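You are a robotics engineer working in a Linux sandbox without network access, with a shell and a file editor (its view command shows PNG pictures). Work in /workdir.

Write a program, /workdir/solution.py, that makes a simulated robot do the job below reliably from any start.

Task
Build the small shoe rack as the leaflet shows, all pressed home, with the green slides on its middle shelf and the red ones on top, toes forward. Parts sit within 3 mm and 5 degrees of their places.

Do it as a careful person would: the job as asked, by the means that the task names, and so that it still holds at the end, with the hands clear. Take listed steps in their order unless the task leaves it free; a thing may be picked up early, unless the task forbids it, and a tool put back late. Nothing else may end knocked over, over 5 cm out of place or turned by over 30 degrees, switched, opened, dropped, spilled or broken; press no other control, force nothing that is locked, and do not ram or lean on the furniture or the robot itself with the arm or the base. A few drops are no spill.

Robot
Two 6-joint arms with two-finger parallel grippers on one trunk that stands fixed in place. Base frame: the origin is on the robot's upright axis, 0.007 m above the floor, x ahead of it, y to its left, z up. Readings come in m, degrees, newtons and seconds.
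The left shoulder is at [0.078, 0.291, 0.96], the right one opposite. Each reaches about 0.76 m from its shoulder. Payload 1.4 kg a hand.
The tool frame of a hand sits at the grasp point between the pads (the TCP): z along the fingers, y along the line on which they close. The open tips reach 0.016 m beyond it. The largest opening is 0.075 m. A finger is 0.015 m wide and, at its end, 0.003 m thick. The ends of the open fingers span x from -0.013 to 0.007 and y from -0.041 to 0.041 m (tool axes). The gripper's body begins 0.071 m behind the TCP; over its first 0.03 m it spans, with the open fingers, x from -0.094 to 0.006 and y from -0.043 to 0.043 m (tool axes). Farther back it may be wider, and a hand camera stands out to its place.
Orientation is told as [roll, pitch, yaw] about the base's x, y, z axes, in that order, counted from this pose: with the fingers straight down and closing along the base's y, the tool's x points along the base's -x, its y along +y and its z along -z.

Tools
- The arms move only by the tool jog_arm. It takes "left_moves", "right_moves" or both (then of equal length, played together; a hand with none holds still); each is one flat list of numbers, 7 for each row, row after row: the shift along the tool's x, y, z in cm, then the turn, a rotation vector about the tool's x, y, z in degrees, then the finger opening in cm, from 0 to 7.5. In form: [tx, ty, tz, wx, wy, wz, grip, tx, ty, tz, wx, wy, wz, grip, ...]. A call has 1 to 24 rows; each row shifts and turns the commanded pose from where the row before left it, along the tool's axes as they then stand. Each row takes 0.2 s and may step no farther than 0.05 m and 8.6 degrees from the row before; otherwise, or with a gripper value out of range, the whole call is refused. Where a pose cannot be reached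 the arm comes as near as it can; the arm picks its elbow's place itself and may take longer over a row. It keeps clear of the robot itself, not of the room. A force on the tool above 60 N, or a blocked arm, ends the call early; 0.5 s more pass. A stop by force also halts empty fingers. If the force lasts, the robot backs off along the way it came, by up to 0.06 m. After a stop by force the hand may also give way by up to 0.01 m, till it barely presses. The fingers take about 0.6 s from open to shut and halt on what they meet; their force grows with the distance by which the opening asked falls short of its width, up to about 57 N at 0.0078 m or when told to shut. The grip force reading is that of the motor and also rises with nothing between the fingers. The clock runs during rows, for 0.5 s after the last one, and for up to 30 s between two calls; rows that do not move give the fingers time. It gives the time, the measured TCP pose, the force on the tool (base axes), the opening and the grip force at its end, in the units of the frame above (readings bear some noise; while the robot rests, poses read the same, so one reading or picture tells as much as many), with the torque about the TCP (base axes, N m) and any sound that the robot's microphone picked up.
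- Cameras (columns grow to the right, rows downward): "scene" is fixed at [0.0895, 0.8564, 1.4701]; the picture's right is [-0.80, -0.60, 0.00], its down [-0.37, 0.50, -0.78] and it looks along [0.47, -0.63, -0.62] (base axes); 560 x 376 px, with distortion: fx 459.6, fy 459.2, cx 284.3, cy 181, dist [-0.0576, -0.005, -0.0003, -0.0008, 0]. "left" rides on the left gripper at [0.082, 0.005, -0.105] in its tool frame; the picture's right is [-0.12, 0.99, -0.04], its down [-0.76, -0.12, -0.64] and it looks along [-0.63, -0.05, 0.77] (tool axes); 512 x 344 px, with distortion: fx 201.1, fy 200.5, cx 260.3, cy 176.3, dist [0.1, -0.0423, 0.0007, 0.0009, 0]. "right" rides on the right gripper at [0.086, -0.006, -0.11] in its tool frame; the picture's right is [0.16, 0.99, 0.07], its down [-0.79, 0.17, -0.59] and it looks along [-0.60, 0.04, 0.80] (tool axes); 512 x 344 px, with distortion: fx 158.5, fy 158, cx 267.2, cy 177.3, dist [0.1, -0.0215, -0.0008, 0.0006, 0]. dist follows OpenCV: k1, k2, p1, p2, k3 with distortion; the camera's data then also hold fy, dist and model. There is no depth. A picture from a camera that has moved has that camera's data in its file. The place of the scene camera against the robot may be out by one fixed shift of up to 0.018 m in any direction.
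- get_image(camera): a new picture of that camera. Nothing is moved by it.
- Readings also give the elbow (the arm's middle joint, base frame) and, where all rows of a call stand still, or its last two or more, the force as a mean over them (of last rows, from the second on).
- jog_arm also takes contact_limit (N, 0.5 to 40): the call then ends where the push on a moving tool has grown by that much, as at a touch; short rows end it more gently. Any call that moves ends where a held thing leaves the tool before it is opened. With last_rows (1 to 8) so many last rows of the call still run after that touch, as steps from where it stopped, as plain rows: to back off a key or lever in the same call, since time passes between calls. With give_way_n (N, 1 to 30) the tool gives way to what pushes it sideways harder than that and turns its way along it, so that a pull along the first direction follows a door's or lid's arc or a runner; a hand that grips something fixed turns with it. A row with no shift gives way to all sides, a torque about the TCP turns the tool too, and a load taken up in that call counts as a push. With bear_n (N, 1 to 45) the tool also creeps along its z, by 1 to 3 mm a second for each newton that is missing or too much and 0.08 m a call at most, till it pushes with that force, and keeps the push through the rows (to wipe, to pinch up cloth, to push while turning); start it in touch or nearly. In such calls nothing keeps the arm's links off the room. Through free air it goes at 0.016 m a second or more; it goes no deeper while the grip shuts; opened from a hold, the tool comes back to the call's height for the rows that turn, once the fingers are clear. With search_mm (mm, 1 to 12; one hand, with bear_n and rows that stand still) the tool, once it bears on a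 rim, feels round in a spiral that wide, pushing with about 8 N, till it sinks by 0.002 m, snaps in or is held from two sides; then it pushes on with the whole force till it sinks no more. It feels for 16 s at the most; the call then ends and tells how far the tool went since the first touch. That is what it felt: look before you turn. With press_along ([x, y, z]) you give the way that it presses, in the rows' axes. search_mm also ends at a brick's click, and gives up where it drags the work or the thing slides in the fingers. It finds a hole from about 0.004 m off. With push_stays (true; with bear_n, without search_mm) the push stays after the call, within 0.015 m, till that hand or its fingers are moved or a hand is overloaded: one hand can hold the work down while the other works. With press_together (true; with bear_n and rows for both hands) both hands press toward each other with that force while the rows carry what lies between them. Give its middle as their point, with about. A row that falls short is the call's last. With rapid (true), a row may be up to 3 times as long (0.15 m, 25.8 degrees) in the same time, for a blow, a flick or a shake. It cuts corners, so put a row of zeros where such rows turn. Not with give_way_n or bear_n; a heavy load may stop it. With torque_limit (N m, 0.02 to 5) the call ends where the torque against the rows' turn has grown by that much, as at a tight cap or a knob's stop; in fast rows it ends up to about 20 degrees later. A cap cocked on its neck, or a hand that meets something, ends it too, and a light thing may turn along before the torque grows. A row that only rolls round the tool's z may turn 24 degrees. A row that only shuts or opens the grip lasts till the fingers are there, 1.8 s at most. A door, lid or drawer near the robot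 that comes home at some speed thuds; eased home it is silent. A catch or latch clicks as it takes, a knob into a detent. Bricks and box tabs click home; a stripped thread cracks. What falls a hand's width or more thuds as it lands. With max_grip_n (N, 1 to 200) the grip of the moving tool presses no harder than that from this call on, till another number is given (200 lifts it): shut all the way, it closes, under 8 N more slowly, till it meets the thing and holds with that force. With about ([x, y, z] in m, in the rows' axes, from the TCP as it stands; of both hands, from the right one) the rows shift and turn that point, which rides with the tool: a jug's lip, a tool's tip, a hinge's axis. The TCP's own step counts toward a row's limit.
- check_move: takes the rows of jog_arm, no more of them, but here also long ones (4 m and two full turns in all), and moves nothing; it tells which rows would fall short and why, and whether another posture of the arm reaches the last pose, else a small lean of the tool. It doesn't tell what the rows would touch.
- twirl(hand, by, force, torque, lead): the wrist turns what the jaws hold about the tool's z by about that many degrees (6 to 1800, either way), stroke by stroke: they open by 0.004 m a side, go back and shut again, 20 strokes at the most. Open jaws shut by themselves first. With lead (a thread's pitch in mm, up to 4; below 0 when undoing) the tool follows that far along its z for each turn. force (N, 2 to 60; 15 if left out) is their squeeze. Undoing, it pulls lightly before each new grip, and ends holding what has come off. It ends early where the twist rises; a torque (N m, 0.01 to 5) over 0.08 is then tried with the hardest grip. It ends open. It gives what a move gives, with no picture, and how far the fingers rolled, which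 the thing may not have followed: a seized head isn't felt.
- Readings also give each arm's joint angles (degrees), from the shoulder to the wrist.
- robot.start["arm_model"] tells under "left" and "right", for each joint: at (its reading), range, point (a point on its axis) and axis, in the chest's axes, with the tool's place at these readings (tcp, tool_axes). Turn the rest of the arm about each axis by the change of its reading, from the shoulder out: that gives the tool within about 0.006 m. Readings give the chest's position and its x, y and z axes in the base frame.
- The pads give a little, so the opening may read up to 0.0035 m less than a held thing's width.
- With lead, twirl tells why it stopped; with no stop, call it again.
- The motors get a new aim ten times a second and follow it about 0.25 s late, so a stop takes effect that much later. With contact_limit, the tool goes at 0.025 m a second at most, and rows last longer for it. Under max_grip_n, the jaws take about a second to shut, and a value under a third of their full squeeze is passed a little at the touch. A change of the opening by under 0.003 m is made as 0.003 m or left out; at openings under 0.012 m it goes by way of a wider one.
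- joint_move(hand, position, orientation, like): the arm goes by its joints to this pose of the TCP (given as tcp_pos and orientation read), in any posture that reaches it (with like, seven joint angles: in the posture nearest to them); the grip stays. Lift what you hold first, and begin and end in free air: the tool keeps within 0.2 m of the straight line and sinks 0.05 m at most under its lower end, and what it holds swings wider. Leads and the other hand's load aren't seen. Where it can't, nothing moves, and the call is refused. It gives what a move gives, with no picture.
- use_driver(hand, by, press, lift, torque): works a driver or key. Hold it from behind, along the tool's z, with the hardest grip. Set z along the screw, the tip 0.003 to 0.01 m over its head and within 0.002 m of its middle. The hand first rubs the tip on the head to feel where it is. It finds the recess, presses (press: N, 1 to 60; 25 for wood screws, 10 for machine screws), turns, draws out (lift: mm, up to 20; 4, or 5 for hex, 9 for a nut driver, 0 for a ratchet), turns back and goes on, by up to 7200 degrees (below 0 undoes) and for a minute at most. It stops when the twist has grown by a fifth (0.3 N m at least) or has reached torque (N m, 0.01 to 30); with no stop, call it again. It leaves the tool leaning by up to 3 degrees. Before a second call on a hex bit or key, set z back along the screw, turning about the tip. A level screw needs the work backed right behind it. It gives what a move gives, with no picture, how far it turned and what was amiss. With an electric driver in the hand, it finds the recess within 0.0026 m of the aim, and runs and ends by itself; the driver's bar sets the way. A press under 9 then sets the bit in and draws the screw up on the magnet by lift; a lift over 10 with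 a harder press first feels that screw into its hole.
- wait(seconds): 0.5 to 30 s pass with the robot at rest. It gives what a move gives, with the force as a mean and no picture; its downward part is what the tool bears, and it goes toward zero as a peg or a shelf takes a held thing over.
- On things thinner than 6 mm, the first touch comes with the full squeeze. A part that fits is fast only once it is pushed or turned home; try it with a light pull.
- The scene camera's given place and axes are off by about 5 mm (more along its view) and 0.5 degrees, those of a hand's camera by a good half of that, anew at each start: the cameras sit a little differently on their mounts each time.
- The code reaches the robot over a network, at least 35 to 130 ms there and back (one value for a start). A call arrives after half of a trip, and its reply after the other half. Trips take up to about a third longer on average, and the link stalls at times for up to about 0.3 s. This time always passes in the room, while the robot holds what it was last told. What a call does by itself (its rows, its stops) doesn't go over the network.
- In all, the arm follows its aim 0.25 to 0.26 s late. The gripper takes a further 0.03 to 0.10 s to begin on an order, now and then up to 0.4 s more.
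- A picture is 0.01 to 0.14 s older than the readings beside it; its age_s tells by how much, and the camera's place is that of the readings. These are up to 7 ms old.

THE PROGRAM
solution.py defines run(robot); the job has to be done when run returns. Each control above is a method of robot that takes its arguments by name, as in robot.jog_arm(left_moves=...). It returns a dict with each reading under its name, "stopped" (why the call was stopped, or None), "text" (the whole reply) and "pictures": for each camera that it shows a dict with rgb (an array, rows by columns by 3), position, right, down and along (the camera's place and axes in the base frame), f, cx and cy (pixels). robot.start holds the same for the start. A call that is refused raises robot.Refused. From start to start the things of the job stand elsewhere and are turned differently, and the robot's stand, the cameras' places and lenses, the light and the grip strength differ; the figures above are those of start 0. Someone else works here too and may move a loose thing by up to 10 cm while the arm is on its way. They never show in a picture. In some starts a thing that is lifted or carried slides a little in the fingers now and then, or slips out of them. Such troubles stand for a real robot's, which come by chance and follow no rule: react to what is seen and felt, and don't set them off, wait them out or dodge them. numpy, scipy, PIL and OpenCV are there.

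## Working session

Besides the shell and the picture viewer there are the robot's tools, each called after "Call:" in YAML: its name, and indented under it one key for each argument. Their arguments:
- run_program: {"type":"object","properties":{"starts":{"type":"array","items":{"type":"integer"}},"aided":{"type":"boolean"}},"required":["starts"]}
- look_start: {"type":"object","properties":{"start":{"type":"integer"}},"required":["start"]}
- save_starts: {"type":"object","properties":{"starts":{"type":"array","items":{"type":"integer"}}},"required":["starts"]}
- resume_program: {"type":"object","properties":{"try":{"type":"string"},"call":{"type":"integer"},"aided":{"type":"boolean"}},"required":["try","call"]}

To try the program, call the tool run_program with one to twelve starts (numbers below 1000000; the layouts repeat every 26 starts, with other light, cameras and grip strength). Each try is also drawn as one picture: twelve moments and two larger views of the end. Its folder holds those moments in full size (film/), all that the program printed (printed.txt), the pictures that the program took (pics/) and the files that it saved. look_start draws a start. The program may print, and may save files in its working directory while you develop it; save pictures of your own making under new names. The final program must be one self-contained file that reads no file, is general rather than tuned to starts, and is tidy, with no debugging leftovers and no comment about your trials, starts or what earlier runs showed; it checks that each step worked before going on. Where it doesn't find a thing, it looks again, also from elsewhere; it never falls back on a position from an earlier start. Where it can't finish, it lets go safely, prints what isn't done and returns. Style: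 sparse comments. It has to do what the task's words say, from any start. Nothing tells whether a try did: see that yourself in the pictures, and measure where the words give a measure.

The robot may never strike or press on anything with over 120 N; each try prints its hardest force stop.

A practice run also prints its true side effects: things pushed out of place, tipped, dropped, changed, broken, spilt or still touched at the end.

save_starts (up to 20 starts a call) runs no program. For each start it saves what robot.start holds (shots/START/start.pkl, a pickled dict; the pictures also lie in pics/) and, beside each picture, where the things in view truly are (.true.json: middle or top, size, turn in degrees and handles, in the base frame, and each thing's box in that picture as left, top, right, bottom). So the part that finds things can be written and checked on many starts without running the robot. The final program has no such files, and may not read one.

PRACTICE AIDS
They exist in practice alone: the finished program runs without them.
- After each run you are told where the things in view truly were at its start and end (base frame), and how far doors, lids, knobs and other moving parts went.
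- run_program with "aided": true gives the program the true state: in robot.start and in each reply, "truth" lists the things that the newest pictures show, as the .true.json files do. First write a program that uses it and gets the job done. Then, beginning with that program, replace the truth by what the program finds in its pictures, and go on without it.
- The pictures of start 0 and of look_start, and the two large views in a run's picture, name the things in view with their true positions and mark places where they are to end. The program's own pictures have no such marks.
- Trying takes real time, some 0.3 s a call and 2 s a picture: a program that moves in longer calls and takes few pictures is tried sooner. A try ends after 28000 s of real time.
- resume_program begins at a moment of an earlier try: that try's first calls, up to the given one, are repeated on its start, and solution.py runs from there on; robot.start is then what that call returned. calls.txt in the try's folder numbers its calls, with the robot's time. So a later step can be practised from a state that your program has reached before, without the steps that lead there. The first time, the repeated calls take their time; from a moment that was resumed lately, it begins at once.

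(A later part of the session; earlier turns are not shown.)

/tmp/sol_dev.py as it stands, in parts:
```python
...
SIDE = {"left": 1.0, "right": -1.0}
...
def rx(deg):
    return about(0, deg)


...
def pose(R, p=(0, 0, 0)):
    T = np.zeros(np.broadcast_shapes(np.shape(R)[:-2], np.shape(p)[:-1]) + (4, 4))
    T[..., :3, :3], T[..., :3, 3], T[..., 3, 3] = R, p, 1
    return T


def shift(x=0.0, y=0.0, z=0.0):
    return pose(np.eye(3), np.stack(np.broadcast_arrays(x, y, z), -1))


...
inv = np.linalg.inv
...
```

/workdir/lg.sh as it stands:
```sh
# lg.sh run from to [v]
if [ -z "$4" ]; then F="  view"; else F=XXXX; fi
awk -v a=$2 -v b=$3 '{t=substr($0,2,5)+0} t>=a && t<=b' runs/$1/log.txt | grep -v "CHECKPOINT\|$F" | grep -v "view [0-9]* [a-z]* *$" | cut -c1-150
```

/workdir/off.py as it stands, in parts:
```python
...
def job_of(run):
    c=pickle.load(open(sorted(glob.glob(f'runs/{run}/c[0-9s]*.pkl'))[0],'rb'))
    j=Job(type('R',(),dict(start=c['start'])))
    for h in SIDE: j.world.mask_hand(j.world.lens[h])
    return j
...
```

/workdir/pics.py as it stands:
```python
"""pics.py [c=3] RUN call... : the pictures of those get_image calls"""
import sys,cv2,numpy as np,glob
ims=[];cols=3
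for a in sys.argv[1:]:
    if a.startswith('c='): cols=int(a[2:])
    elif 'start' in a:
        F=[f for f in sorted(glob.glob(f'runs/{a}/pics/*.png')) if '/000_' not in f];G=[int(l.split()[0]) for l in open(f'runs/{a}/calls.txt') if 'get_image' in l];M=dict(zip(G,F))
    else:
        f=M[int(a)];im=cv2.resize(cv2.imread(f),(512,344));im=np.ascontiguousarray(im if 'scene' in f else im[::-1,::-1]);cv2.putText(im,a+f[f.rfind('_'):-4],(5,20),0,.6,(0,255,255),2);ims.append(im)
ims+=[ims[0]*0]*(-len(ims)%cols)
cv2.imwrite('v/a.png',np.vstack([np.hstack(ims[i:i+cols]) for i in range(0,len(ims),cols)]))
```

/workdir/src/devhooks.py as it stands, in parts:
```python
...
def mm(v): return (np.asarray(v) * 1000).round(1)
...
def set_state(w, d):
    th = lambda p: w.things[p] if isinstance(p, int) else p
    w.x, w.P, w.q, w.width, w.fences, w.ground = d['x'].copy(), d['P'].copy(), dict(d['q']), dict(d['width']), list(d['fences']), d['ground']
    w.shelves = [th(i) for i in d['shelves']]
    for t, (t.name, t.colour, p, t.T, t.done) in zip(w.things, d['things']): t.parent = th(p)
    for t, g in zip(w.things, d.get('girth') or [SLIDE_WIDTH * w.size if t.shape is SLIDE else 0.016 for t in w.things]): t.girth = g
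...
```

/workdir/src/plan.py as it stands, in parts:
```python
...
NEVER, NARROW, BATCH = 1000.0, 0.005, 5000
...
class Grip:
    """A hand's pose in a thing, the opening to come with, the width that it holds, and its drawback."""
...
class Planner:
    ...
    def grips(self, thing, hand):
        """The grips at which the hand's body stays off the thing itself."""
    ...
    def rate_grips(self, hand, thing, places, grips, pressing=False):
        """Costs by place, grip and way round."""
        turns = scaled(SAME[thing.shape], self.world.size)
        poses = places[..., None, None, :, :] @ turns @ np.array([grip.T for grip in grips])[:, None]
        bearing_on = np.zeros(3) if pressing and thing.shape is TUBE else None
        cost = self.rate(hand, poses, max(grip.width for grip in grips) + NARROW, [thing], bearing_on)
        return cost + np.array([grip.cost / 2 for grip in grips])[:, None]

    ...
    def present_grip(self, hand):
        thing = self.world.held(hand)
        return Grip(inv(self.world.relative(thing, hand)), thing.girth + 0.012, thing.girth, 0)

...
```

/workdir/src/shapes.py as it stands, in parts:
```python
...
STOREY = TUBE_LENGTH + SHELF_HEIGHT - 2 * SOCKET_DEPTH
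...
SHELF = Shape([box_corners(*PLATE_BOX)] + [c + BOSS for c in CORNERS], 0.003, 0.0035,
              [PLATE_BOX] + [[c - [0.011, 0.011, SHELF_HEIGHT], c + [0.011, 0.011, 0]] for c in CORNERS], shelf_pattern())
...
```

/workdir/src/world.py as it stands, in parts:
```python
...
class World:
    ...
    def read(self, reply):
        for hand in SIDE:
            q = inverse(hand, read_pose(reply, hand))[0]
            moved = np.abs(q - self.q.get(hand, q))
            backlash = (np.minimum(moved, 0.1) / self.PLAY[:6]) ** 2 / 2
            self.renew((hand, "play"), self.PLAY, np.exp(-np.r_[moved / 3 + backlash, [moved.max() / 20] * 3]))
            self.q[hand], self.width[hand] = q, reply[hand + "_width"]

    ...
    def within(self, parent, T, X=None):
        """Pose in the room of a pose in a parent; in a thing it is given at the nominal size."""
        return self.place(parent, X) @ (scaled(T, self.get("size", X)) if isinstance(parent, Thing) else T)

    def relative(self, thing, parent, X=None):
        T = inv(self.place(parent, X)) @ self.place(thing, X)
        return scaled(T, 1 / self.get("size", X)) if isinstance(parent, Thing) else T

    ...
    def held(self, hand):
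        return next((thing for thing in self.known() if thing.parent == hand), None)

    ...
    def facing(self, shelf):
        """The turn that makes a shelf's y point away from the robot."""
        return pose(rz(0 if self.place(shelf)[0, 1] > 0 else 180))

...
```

View /workdir/v/a.png

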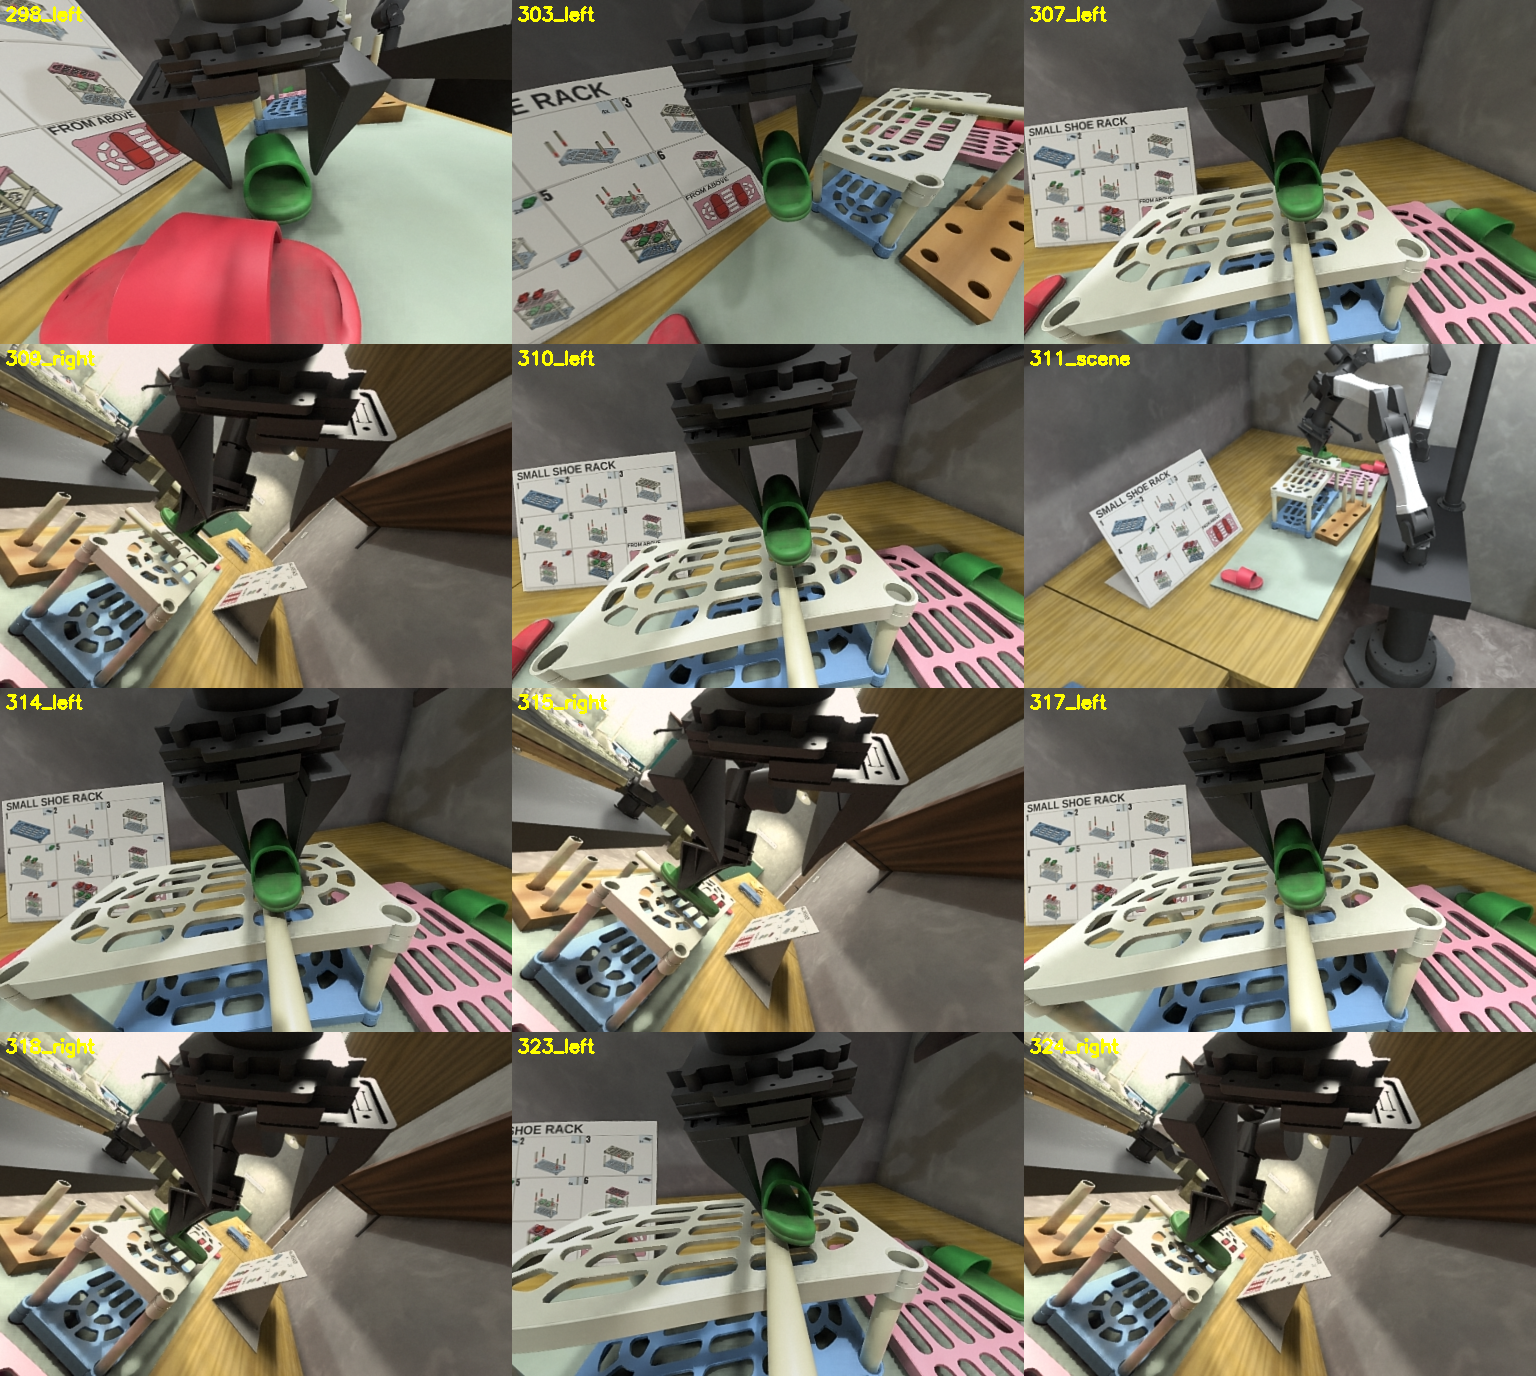

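```bash
cd /workdir && awk '$2>255 && $2<372' runs/038_start214/calls.txt | awk '{printf "%s:%s%s ", $1,$2,substr($4,1,3)}'
```

```text
208:257.0jog 209:260.7jog 210:260.7get 211:260.8get 212:262.4jog 213:262.4get 214:262.5get 215:264.9jog 216:264.9get 217:264.9get 218:266.5jog 219:268.5jog 220:270.9jog 221:273.8jog 222:273.9get 223:273.9get 224:276.4jog 225:276.4get 226:276.5get 227:278.9jog 228:278.9get 229:279.0get 230:282.4jog 231:282.4get 232:282.5get 233:282.5get 234:284.8jog 235:287.8jog 236:287.8get 237:287.9get 238:291.0jog 239:291.1get 240:291.1get 241:293.0jog 242:293.1get 243:293.1get 244:295.1jog 245:295.1get 246:295.2get 247:296.5jog 248:297.9jog 249:299.6jog 250:304.8jog 251:307.8jog 252:311.2jog 253:311.2get 254:311.3get 255:312.9jog 256:315.9jog 257:315.9get 258:317.4jog 259:320.2jog 260:320.2get 261:320.3get 262:321.8jog 263:324.6jog 264:324.7get 265:326.1jog 266:327.3jog 267:328.4jog 268:329.8jog 269:331.6jog 270:335.9jog 271:338.9jog 272:339.0get 273:339.0get 274:341.1jog 275:341.3get 276:341.4get 277:343.8jog 278:343.9get 279:343.9get 280:347.8jog 281:349.6jog 282:354.3jog 283:354.4get 284:357.1jog 285:357.1get 286:359.5jog 287:360.7jog 288:362.0jog 289:364.2jog 290:371.4jog 
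```

```bash
cd /workdir && python pics.py 038_start214 233 254 273 285 292 293
```

```text
(no output)
```

View /workdir/v/a.png

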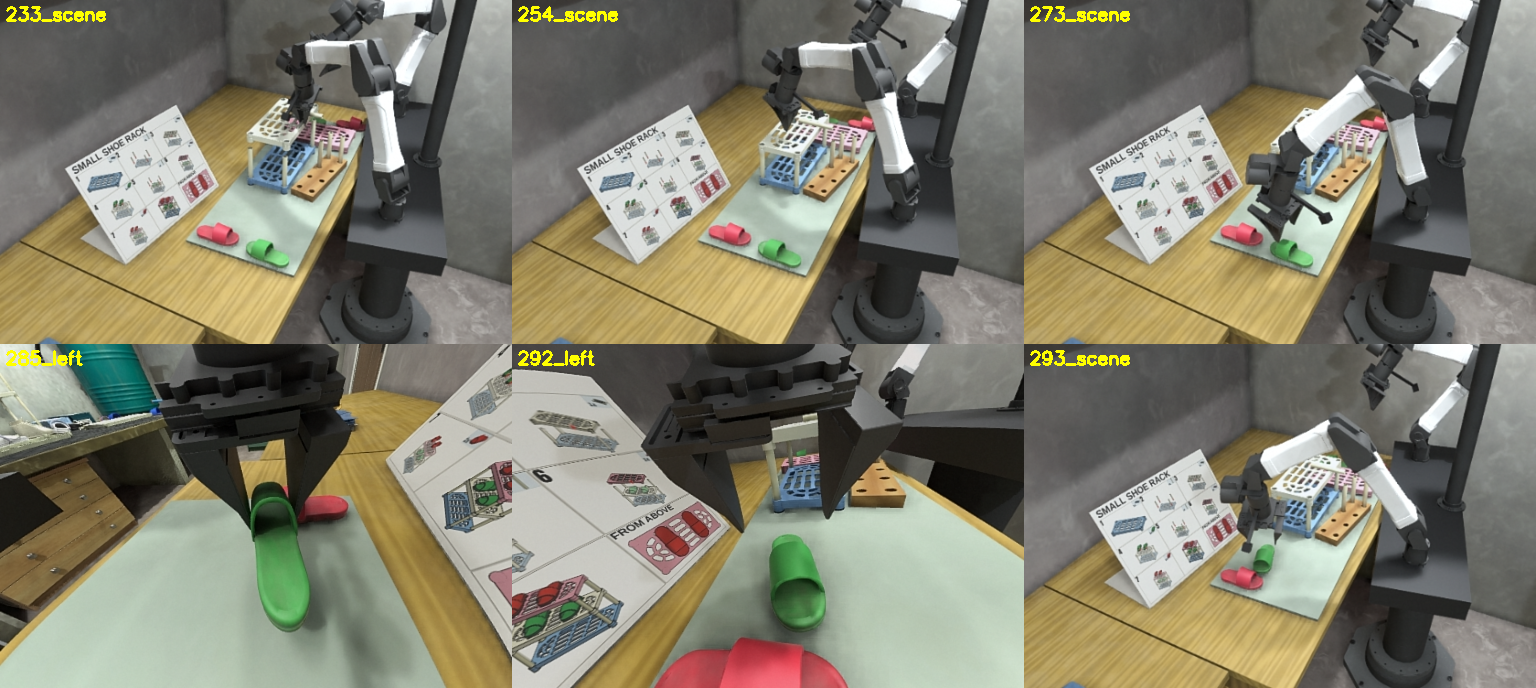

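```bash
cd /workdir && python pics.py 038_start214 216 222 223 225 226 228 229 231 232 237 246 253
```

```text
(no output)
```

View /workdir/v/a.png

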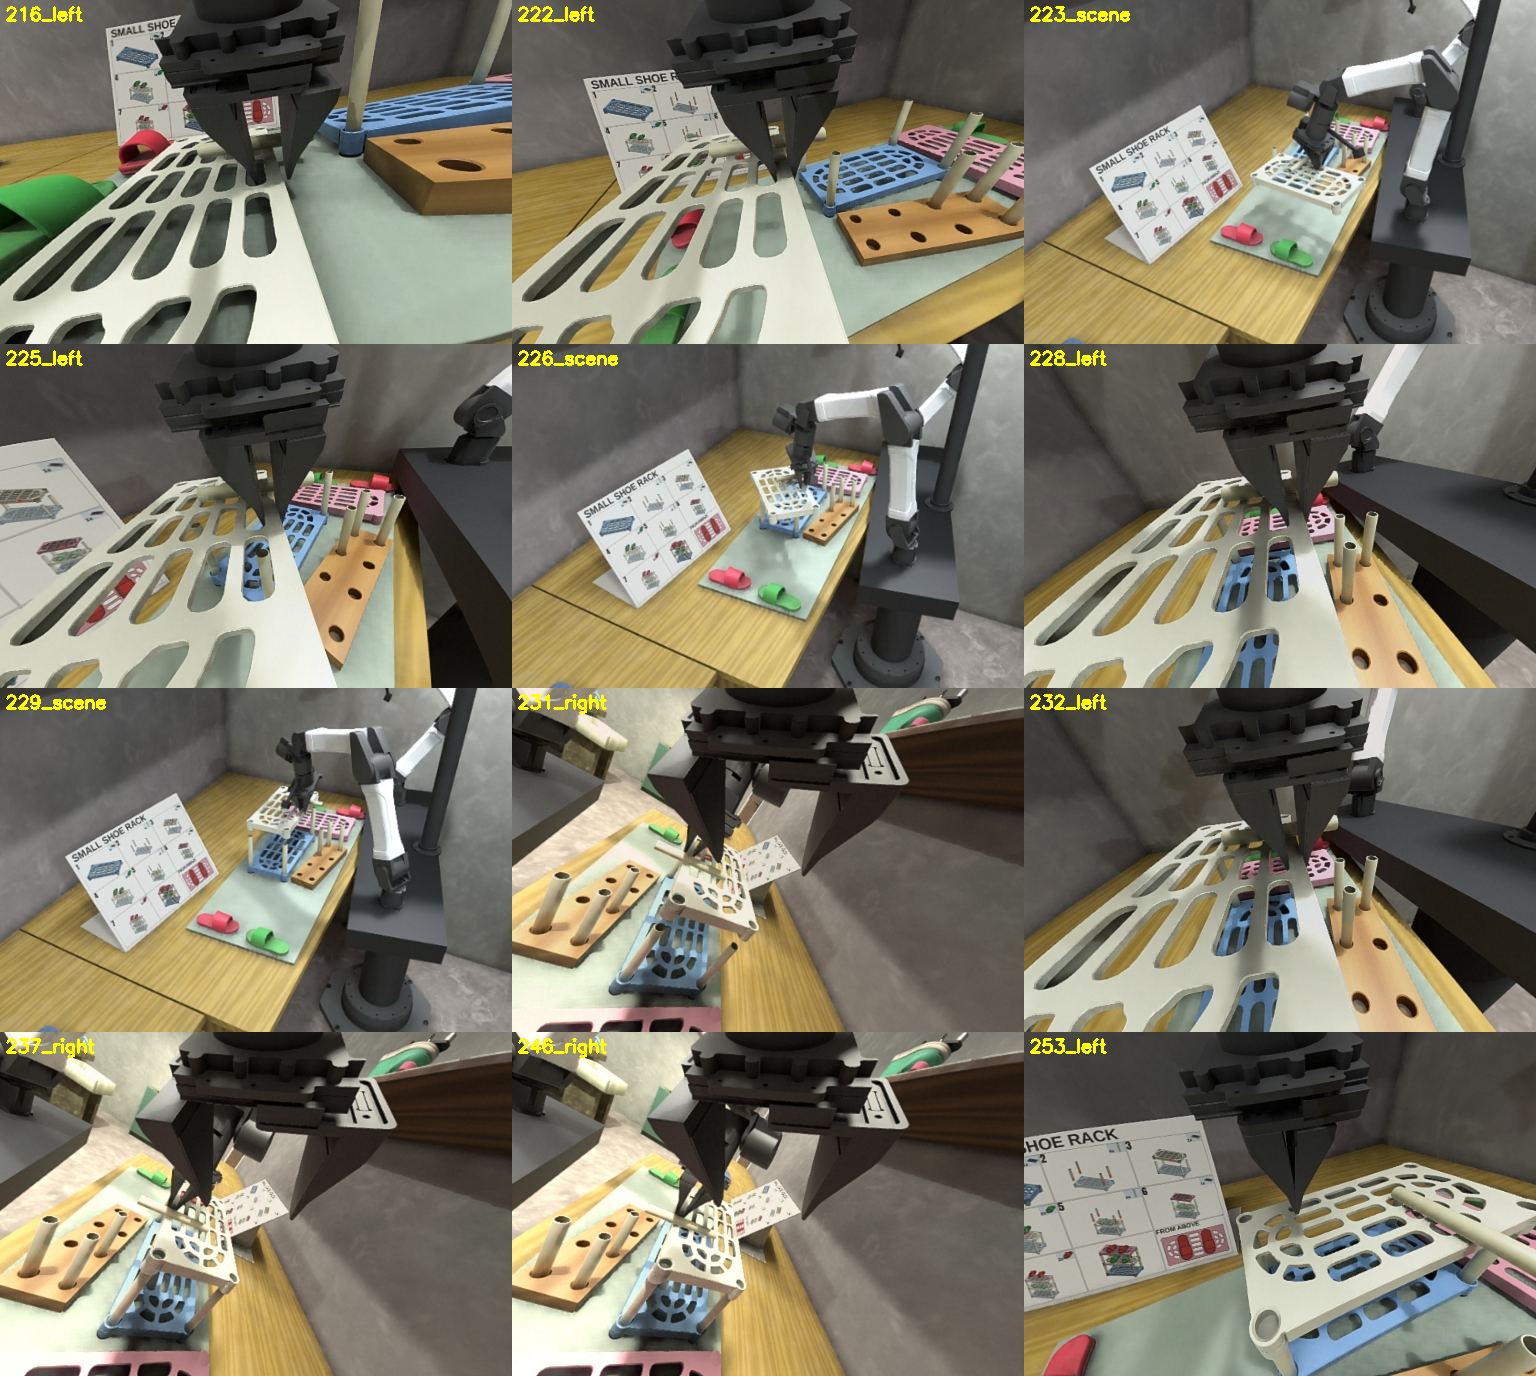

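```bash
cd /workdir; awk '$2>20 && $2<257' runs/038_start214/calls.txt | awk '{printf "%s:%s%s ", $1,$2,substr($4,1,3)}'
```

```text
9:21.1jog 10:21.1get 11:21.2get 12:21.2get 13:28.2jog 14:30.8jog 15:30.8get 16:30.9get 17:30.9get 18:36.7jog 19:40.9jog 20:41.0get 21:41.0get 22:42.9jog 23:42.9get 24:43.0get 25:45.5jog 26:45.6get 27:45.7get 28:47.4jog 29:49.2jog 30:51.7jog 31:52.5joi 32:53.6jog 33:55.0jog 34:56.8jog 35:57.5joi 36:58.7jog 37:61.1jog 38:62.9jog 39:62.9get 40:63.0get 41:63.0get 42:67.5jog 43:70.8jog 44:70.9get 45:70.9get 46:72.7jog 47:72.7get 48:72.8get 49:75.3jog 50:75.4get 51:75.5get 52:77.2jog 53:78.9jog 54:81.3jog 55:81.4get 56:83.9jog 57:83.9get 58:87.0jog 59:87.1get 60:87.1get 61:87.2get 62:89.3jog 63:91.9jog 64:91.9get 65:92.0get 66:94.9jog 67:94.9get 68:95.0get 69:97.9jog 70:98.0get 71:98.0get 72:99.9jog 73:100.0get 74:100.0get 75:101.5jog 76:101.6get 77:101.7get 78:103.1jog 79:104.5jog 80:105.9jog 81:107.0jog 82:108.4jog 83:110.3jog 84:114.2jog 85:117.4jog 86:117.5get 87:117.5get 88:119.3jog 89:119.4get 90:119.5get 91:122.0jog 92:122.0get 93:122.1get 94:123.7jog 95:125.5jog 96:128.5jog 97:128.6get 98:131.2jog 99:131.2get 100:133.9jog 101:133.9get 102:136.4jog 103:136.5get 104:140.3jog 105:140.3get 106:140.4get 107:140.5get 108:142.2jog 109:145.0jog 110:145.0get 111:145.1get 112:148.1jog 113:148.1get 114:148.2get 115:151.2jog 116:151.2get 117:151.3get 118:154.2jog 119:154.3get 120:154.3get 121:156.3jog 122:156.4get 123:156.4get 124:158.4jog 125:158.4get 126:158.5get 127:160.0jog 128:161.4jog 129:162.8jog 130:163.9jog 131:165.3jog 132:167.4jog 133:170.6jog 134:173.4jog 135:173.5get 136:173.6get 137:175.4jog 138:175.4get 139:175.5get 140:178.2jog 141:178.3get 142:178.4get 143:180.1jog 144:181.9jog 145:184.2jog 146:184.2get 147:187.9jog 148:188.0get 149:188.1get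 150:188.1get 151:190.3jog 152:193.1jog 153:193.1get 154:193.2get 155:195.4jog 156:195.4get 157:195.5get 158:197.1jog 159:197.1get 160:197.2get 161:198.6jog 162:199.8jog 163:200.9jog 164:202.3jog 165:204.5jog 166:207.9jog 167:210.4jog 168:210.6get 169:210.6get 170:212.5jog 171:212.5get 172:212.6get 173:215.2jog 174:215.2get 175:215.3get 176:217.2jog 177:219.1jog 178:223.1jog 179:223.2get 180:225.7jog 181:225.7get 182:230.8jog 183:230.9get 184:230.9get 185:231.0get 186:232.8jog 187:235.8jog 188:235.8get 189:235.9get 190:238.8jog 191:238.9get 192:239.0get 193:241.9jog 194:242.0get 195:242.0get 196:244.0jog 197:244.0get 198:244.1get 199:246.1jog 200:246.1get 201:246.2get 202:247.5jog 203:248.7jog 204:249.9jog 205:251.0jog 206:252.4jog 207:254.6jog 
```

```bash
cd /workdir && python pics.py 038_start214 26 27 39 40 41 44; bash lg.sh 039_start214 30 72 | head -30
```

```text
[   32 #17] cre [11.  1. -5.] -0.6 | blu [10. -0. -6.] 0.1 | pin [ 9. -1. -6.] -0.6 | tub [10. -0. -6.] -0.6 | gre [12.  2. -5.] 0.2 | gre [ 9. -2. -5
[   32 #17] STEP 0 a tube on the blue shelf
[   38 #18] > take left tube15 tilt 24
[   47 #27] grip miss [1.  0.  1.3] [ 0.21  0.17 -0.21] nudge 0.0 40.0
[   48 #28] width 0.0139 0.015341857782699891
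[   53 #31] slip [-0.7 -0.  -0.3] [ 0.18 -0.54 -0.07]
[   55 #33] slip [-0.7 -0.1 -0.4] [ 0.13 -0.62 -0.03]
[   55 #33] > watch right  
[   64 #41] seen [-0.6 -0.4  5.8] [-0.2 -0.5  0.5] aim [0. 0.]
[   67 #44] seen [ 0.2 -0.4 -5.4] [-0.7  0.7  1. ] aim [0. 0.]
[   68 #47] seen [  0.6  -0.7 -10. ] [0.2 0.1 1.4] aim [0. 0.]
[   71 #48] ROBOT None ['heard: snap']
```

View /workdir/v/a.png

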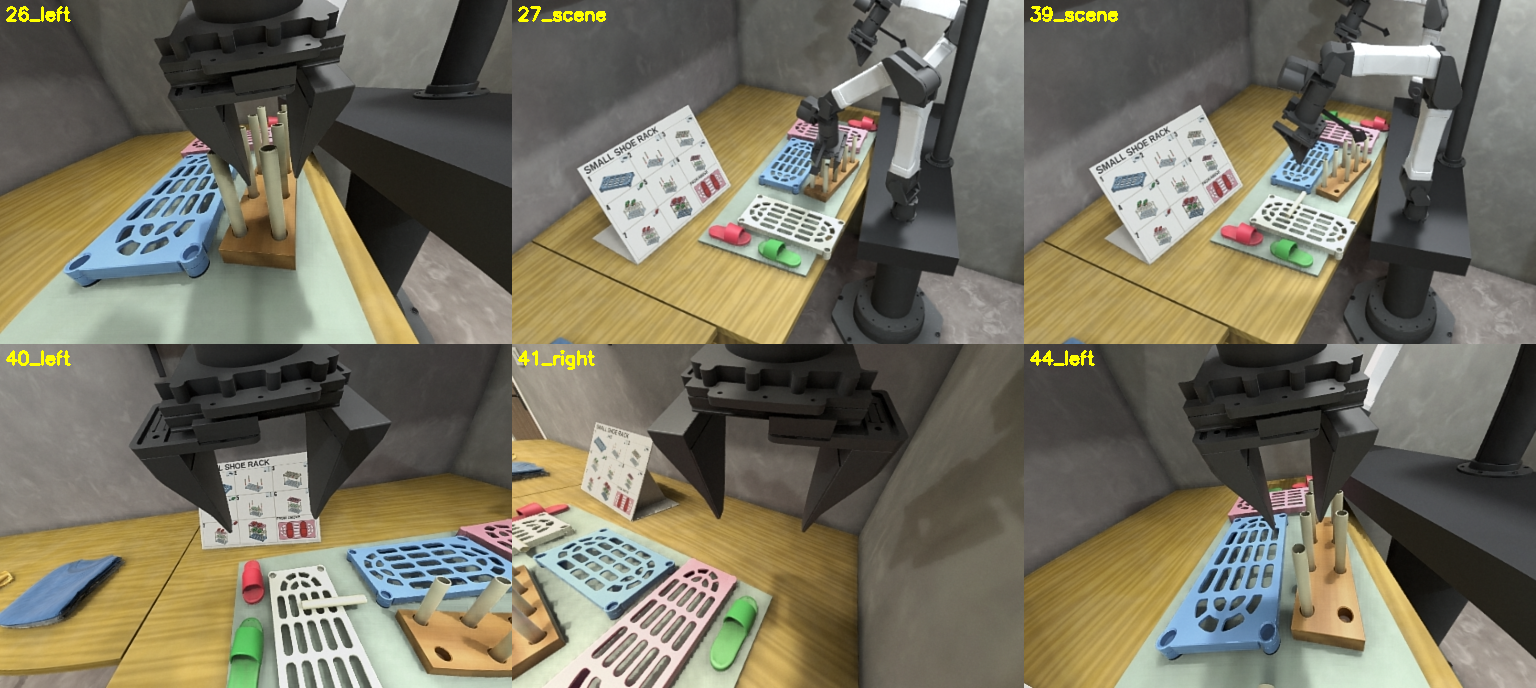

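```bash
cd /workdir && awk '$2>235 && $2<300' runs/038_start209/calls.txt | awk '{printf "%s:%s%s ", $1,$2,substr($4,1,3)}'; grep -n "STEP 4" runs/039_start209/log.txt; awk '/STEP 4/,/STEP 5/' runs/039_start209/log.txt | grep -v "  view\|CHECK" | cut -c1-130 | head -24; cat mock.py | head -80
```

```text
186:235.4jog 187:235.6get 188:235.7get 189:238.1jog 190:238.2get 191:238.3get 192:240.4jog 193:241.8jog 194:243.6jog 195:246.6jog 196:249.4jog 197:249.5get 198:249.6get 199:251.8jog 200:251.9get 201:252.0get 202:260.3jog 203:261.1jog 204:261.2get 205:261.3get 206:261.5get 207:263.2jog 208:263.3get 209:263.4get 210:263.5get 211:266.2jog 212:266.3get 213:266.4get 214:266.6get 215:268.2jog 216:269.4jog 217:270.8jog 218:272.6jog 219:275.5jog 220:277.4jog 221:278.6jog 222:281.3jog 223:281.4get 224:281.5get 225:281.6get 226:285.0jog 227:285.1get 228:285.2get 229:285.3get 230:288.6jog 231:288.7get 232:288.8get 233:288.9get 234:293.1jog 235:293.2get 236:293.4get 237:293.5get 238:297.1jog 239:297.2get 240:297.3get 241:297.4get 146:[  231 #171] STEP 4 the cream shelf
[  231 #171] STEP 4 the cream shelf
[  234 #172] > take left cream shelf0 tilt 18
[  242 #181] grip miss [ 3.1 -1.3  3.7] [0.29 0.8  0.06] nudge 0.0 26.0
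[  245 #183] width 0.0122 0.012936570621999894
[  250 #185] > hand_over left 
[  253 #188] slip [-0.  -0.2 -0.5] [ 0.12 -0.17 -0.04]
[  255 #191] slip [-0.1 -0.2 -0.6] [ 0.1  -0.23 -0.03]
[  255 #191] > take right cream shelf0 tilt 90
[  280 #204] grip miss [ 0.6 -1.4 -1.2] [ 0.27  0.05 -0.7 ] nudge 0.0 40.0
[  282 #205] width 0.0186 0.0164086740108038
[  282 #205] > release left
[  292 #212] slip [ 0.8 -0.1  0.4] [-0.13 -0.93 -0.14]
[  295 #215] slip [ 1.5 -0.3  1.5] [ 0.42 -1.1  -0.17]
[  295 #215] > watch left  
[  303 #223] seen [ 0.4 -0.8  5.2] [ 0.2 -0.7  4.8] [ 0.5 -0.6  5.6] [ 0.2 -0.5  5.3] [-0.3 -0.6  0.3] aim [0. 0.]
[  306 #226] seen [-0.2 -1.8  1.7] [-0.5 -1.7  2.7] [-0.1 -1.7  2.3] [-0.5 -1.5  3.2] [-1.3 -2.1 -0.4] aim [0. 0.]
[  310 #229] seen [ 0.4 -0.7  2.5] [ 0.3 -0.6  2. ] [ 0.5 -0.6  2.7] [ 0.3 -0.5  2.2] [-1.5 -1.   0.9] aim [0. 0.]
[  312 #232] seen [ 1.1 -0.4 -2.7] [ 0.8 -0.3 -4.1] [ 1.2 -0.2 -2.7] [ 0.8 -0.1 -4.2] [-1.2 -0.9  1.7] aim [0. 0.]
[  314 #235] seen [ 0.9 -0.6 -2.6] [ 0.5 -0.4 -9. ] [ 1.  -0.4 -3.3] [ 0.5 -0.2 -9.7] [-2.2 -1.9  1.6] aim [0. 0.]
[  316 #238] seen [ 0.8 -0.6 -5.2] [  0.6  -0.4 -12.5] [ 0.9 -0.5 -6.3] [  0.6  -0.3 -13.5] [-1.8 -2.6  2.3] aim [0. 0.]
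[  316 #238] landed beside
[  320 #241] seen [-0.6  1.7  4.4] [0.2 1.4 3.6] [-0.8  1.3  4.3] [0.  1.  3.4] [-0.2 -0.8  1. ] aim [-0.1  0.6]
[  323 #244] seen [-0.3  2.1  3.3] [0.6 1.8 3.2] [-0.4  1.8  3.3] [0.4 1.4 3.2] [-0.9 -0.2  0.7] aim [-0.1  0.6]
[  326 #247] seen [0.3 0.6 2.3] [-0.3  0.8  2.7] [0.4 0.8 2.3] [-0.2  1.1  2.7] [-1.1 -1.7  0.5] aim [-0.1  0.6]
"""Kinematic dry run of the planner on the true layouts."""
import os,sys
os.environ['MODS']='kin shapes cam world arms eyes plan job';os.environ['OMP_NUM_THREADS']=os.environ['OPENBLAS_NUM_THREADS']='1'
exec(open('dev.py').read())
def log(*a): pass
def mm(v): return v
pd=mm
def world_from_truth(job,i):
    w=job.world;T=truth(i);s=thing(T,'blue')[0]['size'][0]/.3
    w.x[w.at['size']]=s;w.x[w.at['floor']]=thing(T,'blue')[0]['foot_top_z'][0]
    for sh,c in zip(w.shelves,('blue','cream','pink')):
        sh.name,sh.colour=c+' shelf',c;t=thing(T,c)[0];w.put(sh,None,pose(rz(t['yaw']),[*t['centre'][:2],w.floor+.03*s]),spread(1,1))
    B=thing(T,'block') or (i<14 and thing(truth(i+26),'block'))
    B=tpose(B[0],0) if B else w.place(w.shelves[0])@w.facing(w.shelves[0])@shift(y=-.168);B[2,3]=w.floor
    w.put(w.block,None,B,spread(1,1))
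    L=thing(T,'green')+thing(T,'red')
    if len(L)<4:
        for j in (i+26,i-26):
            if 0<=j<40: L+=[t for t in thing(truth(j),'slide') if min(length(np.subtract(t['centre'],u['centre'])[:2]) for u in L)>.05]
    for sl in w.slides:
        t=next((t for t in L if sl.colour in t['name']),None)
        if t: L.remove(t);w.put(sl,None,pose(rz(t['yaw']),[*t['centre'][:2],w.floor]),spread(1,1))
        else: sl.done=True
    w.mark_out()
    for h in SIDE: w.mask_hand(w.lens[h]);w.q[h]=job.arms.aim[h]=inverse(h,lookout(h,2))[0]
OUT=[];ROWS=[0]
def send(a,paths,**k):
    for h,p in paths.items(): a.aim[h]=a.world.q[h]=np.array(p[-1]);ROWS[0]+=len(p)+2.5
    for h in paths:
        if a.opening[h]>0: a.world.width[h]=a.opening[h]
Arms.send=send;Arms.STICKING=np.zeros(6)
def press(a,P,m):
    a.snaps+=1;f=min(19/np.abs(yielding(h,a.world.q[h],p)).max() for h,p in P.items())*len(P)
    if f<28: OUT.append('(%dN)'%f)
Arms.press=press
Eyes.look=lambda e,c,t,w=0: {u.root() for u in t}
otake=Job.take
def take(j,hand,th,grip):
    og=j.arms.grip
    def g(h,o,f=0): og(h,o);j.world.width[h]=o or grip.width-.001
    j.arms.grip=g
    try: otake(j,hand,th,grip)
    finally: del j.arms.grip
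    H=j.world.hand(hand);OUT.append('%s%d'%(hand[0],(180-tilt_of(H))*(1 if H[2,0]<.01 else -1)))
Job.take=take
def dry(i):
    job=Job(type('R',(),dict(start=start(i))));world_from_truth(job,i);OUT.clear();ROWS[0]=0;t=time.time()
    for name,f,a in job.steps():
        job.arms.snaps=0
        for k in range(2):
            try: f(*a);break
            except Trouble as e: OUT.append('<%s>'%e)
            except IndexError: OUT.append('<none>');break
        else: break
        OUT.append('|' if 'tube' not in name else '')
    print(i,' '.join(filter(None,OUT)),'%.0fs sim %.0fs cpu'%(ROWS[0]*.2,time.time()-t),flush=True)
    return job
if __name__=='__main__':
    for i in map(int,sys.argv[1:]): dry(i)
```

```bash
cd /workdir && python pics.py 038_start209 201 212 213 214 223 225
```

```text
(no output)
```

View /workdir/v/a.png

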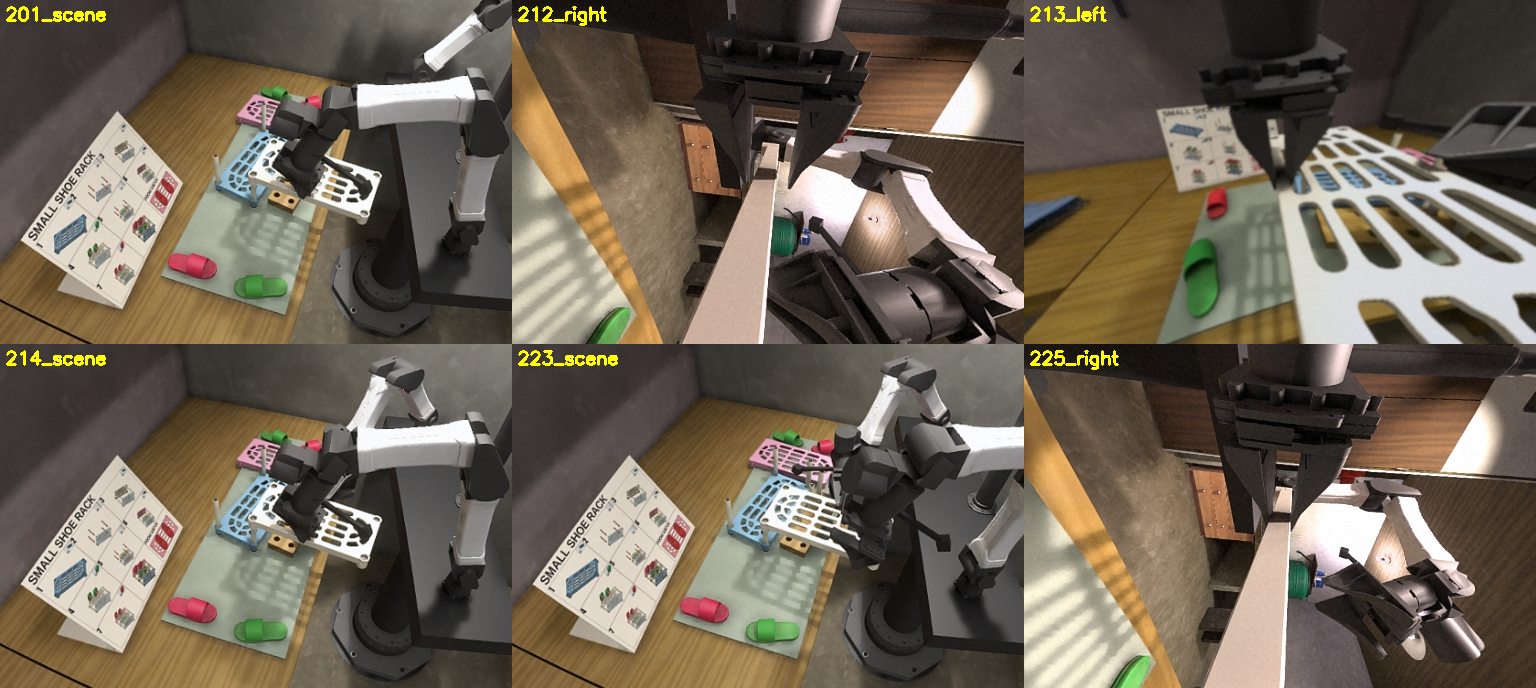

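```bash
cd /workdir && cat > t30.py <<'E'
exec(open('off.py').read())
run='039_start209';j=job_of(run);w=j.world;P=j.planner
c=pickle.load(open(f'runs/{run}/cs4.pkl','rb'));set_state(w,c['state'])
sh=w.held('right');goal=w.within(w.shelves[0],w.facing(w.shelves[0])@shift(z=STOREY))
G=P.present_grip('right');print(G.T, w.size)
for h in SIDE:
  gs=P.grips(sh,h)
  C=np.array([P.rate_grips(h,sh,goal,[Grip(shift(*g.T[:3,3])@pose(rx(a))@shift(*-g.T[:3,3])@g.T,g.opening,g.width,g.cost) for g in gs],True).min(1) for a in (-8,-5,-2,0,2,5,8)]).T
  for g,c in zip(gs,C):
    if c[3]<NEVER: print(h,g.T[:3,2].round(2),g.T[2,1].round(1),mm(g.T[0,3]),np.minimum(c,99).round(1))
# sag seen in all hand-overs so far
for f in sorted(glob.glob('runs/03[3-9]*/cs4.pkl')+glob.glob('runs/03[3-9]*/cs1[13].pkl')):
    s=pickle.load(open(f,'rb'))['state']
    try: set_state(w,s)
    except Exception: continue
    for h in SIDE:
        t=w.held(h)
        if t and t.shape is SHELF:
            T=inv(w.relative(t,h))
            if abs(T[2,1])>.7: print(f[5:],h,'z up %.1f x up %.1f'%(np.degrees(T[2,2]),np.degrees(T[2,0])),mm(T[:3,3]))
E
python t30.py
```

```text
[[ 0.8761  0.0013 -0.4822  0.0007]
 [ 0.4822 -0.0076  0.8761 -0.0706]
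 [-0.0025 -1.     -0.0073 -0.0085]
 [ 0.      0.      0.      1.    ]] 0.9649660761935834
left [ 0.5   0.87 -0.  ] -1.0 -48.2 [ 2.8  3.   3.5  4.2 99.  99.  99. ]
left [ 0.   -0.59 -0.81] 0.0 27.2 [ 7.7  7.7  7.8  8.   8.8 99.  99. ]
left [ 0.   -0.63 -0.78] 0.0 27.2 [ 7.8  7.8  7.8  7.8  7.9  8.8 99. ]
left [ 0.   -0.67 -0.74] 0.0 27.2 [7.8 7.8 7.8 7.8 7.8 7.9 8.8]
left [ 0.   -0.71 -0.71] 0.0 27.2 [7.8 7.8 7.8 7.8 7.8 7.8 8. ]
left [ 0.   -0.74 -0.67] 0.0 27.2 [7.9 7.9 7.9 7.9 7.9 7.9 7.9]
left [ 0.   -0.78 -0.63] 0.0 27.2 [7.9 7.9 7.9 7.9 7.9 7.9 7.9]
left [ 0.   -0.81 -0.59] 0.0 27.2 [7.9 7.9 7.9 7.9 7.9 7.9 7.9]
left [ 0.    0.59 -0.81] 0.0 27.2 [99.  99.  99.   8.5  8.   7.8  7.8]
left [ 0.    0.63 -0.78] 0.0 27.2 [99.  99.   8.2  7.9  7.8  7.8  7.8]
left [ 0.    0.67 -0.74] 0.0 27.2 [99.   8.2  7.9  7.8  7.8  7.8  7.9]
left [ 0.    0.71 -0.71] 0.0 27.2 [8.2 7.9 7.9 7.9 7.9 7.9 7.9]
left [ 0.    0.74 -0.67] 0.0 27.2 [8.  7.9 7.9 7.9 7.9 7.9 7.9]
left [ 0.    0.78 -0.63] 0.0 27.2 [8. 8. 8. 8. 8. 8. 8.]
left [ 0.    0.81 -0.59] 0.0 27.2 [8. 8. 8. 8. 8. 8. 8.]
right [ 0.63  0.   -0.78] 0.0 0.0 [ 1.9  2.   2.1  2.3  2.7 99.  99. ]
right [ 0.67  0.   -0.74] 0.0 0.0 [2.  1.9 2.  2.  2.1 2.3 2.9]
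right [ 0.  1. -0.] 1.0 0.0 [99.  99.   5.1  5.3  5.4 99.  99. ]
right [-0.26  0.97 -0.  ] -1.0 -48.2 [4.1 4.3 4.4 4.5 4.5 4.7 5.2]
right [-0.5   0.87 -0.  ] -1.0 0.0 [ 3.4  3.6  3.9  4.2  4.5  5.4 99. ]
right [ 0.    0.78 -0.63] 0.0 27.2 [99.  99.  99.  10.   8.8  8.3  8.2]
right [ 0.    0.81 -0.59] 0.0 27.2 [99.  99.   9.2  8.6  8.3  8.2  8.2]
034_start107/cs11.pkl left z up 0.2 x up 0.4 [  0.5  75.8 -10.4]
034_start108/cs11.pkl right z up -0.9 x up 0.1 [  0.5 -70.9  -8.8]
034_start108/cs4.pkl left z up -0.8 x up 0.1 [-46.4  73.3  -8.5]
034_start110/cs11.pkl left z up -0.2 x up 0.3 [-46.2  68.8  -8.2]
034_start114/cs11.pkl left z up 0.5 x up 0.1 [ 0.1 70.7 -8.5]
034_start117/cs11.pkl left z up -1.0 x up 0.4 [-3.7 74.  -8.6]
034_start125/cs11.pkl left z up -0.3 x up 0.5 [ 0.1 73.  -9. ]
034_start126/cs11.pkl left z up -0.8 x up -0.1 [ 3.6 70.4 -8.3]
034_start127/cs4.pkl right z up -0.6 x up 0.4 [-51.9 -71.6  -8.7]
034_start128/cs11.pkl left z up -0.2 x up -0.0 [ 4.6 74.6 -8.3]
034_start129/cs11.pkl right z up 0.4 x up -0.1 [ -0.8 -71.4 -10. ]
035_start127/cs11.pkl left z up -0.5 x up 0.2 [-2.3 77.4 -9.2]
036_start130/cs13.pkl right z up -0.1 x up 0.1 [ -2.3 -67.   -8.1]
036_start131/cs13.pkl left z up -1.9 x up 0.4 [ 2.7 68.  -9. ]
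036_start131/cs4.pkl right z up -0.3 x up -0.3 [ -4.2 -69.8  -8.5]
036_start132/cs13.pkl left z up -1.2 x up 0.4 [ 7.2 84.2 -9.5]
036_start132/cs4.pkl right z up -0.3 x up -0.3 [-55.9 -74.6  -9.3]
036_start137/cs13.pkl left z up -0.9 x up 0.2 [ 5.6 67.8 -8. ]
036_start142/cs13.pkl left z up -0.3 x up 0.1 [ 4.2 73.  -8.9]
036_start142/cs4.pkl right z up -0.0 x up 0.1 [  0.5 -74.   -8.4]
036_start144/cs13.pkl right z up 0.1 x up -0.3 [  1.6 -74.3  -9.3]
036_start145/cs13.pkl right z up 1.1 x up -0.8 [  0.  -66.4  -9.3]
036_start147/cs13.pkl right z up -0.4 x up -0.1 [ -3.9 -69.9  -9.5]
036_start148/cs13.pkl left z up -0.9 x up 0.4 [ -2.7  75.3 -10.3]
036_start149/cs13.pkl left z up -0.4 x up 0.4 [-0.4 72.6 -8.8]
036_start150/cs13.pkl right z up 1.1 x up 0.2 [ -4.6 -68.9  -9.4]
036_start150/cs4.pkl left z up -0.5 x up -0.3 [ 3.9 71.8 -8. ]
036_start153/cs13.pkl left z up 0.3 x up 0.2 [-3.6 74.1 -9.7]
036_start153/cs4.pkl right z up 0.3 x up 0.1 [ -2.9 -70.8  -8.8]
039_start209/cs13.pkl left z up -0.6 x up -0.0 [-1.5 68.8 -9.1]
039_start209/cs4.pkl right z up -0.4 x up -0.1 [  0.7 -70.6  -8.5]
039_start214/cs13.pkl left z up 0.3 x up -0.1 [ 2.  67.6 -8.2]
```

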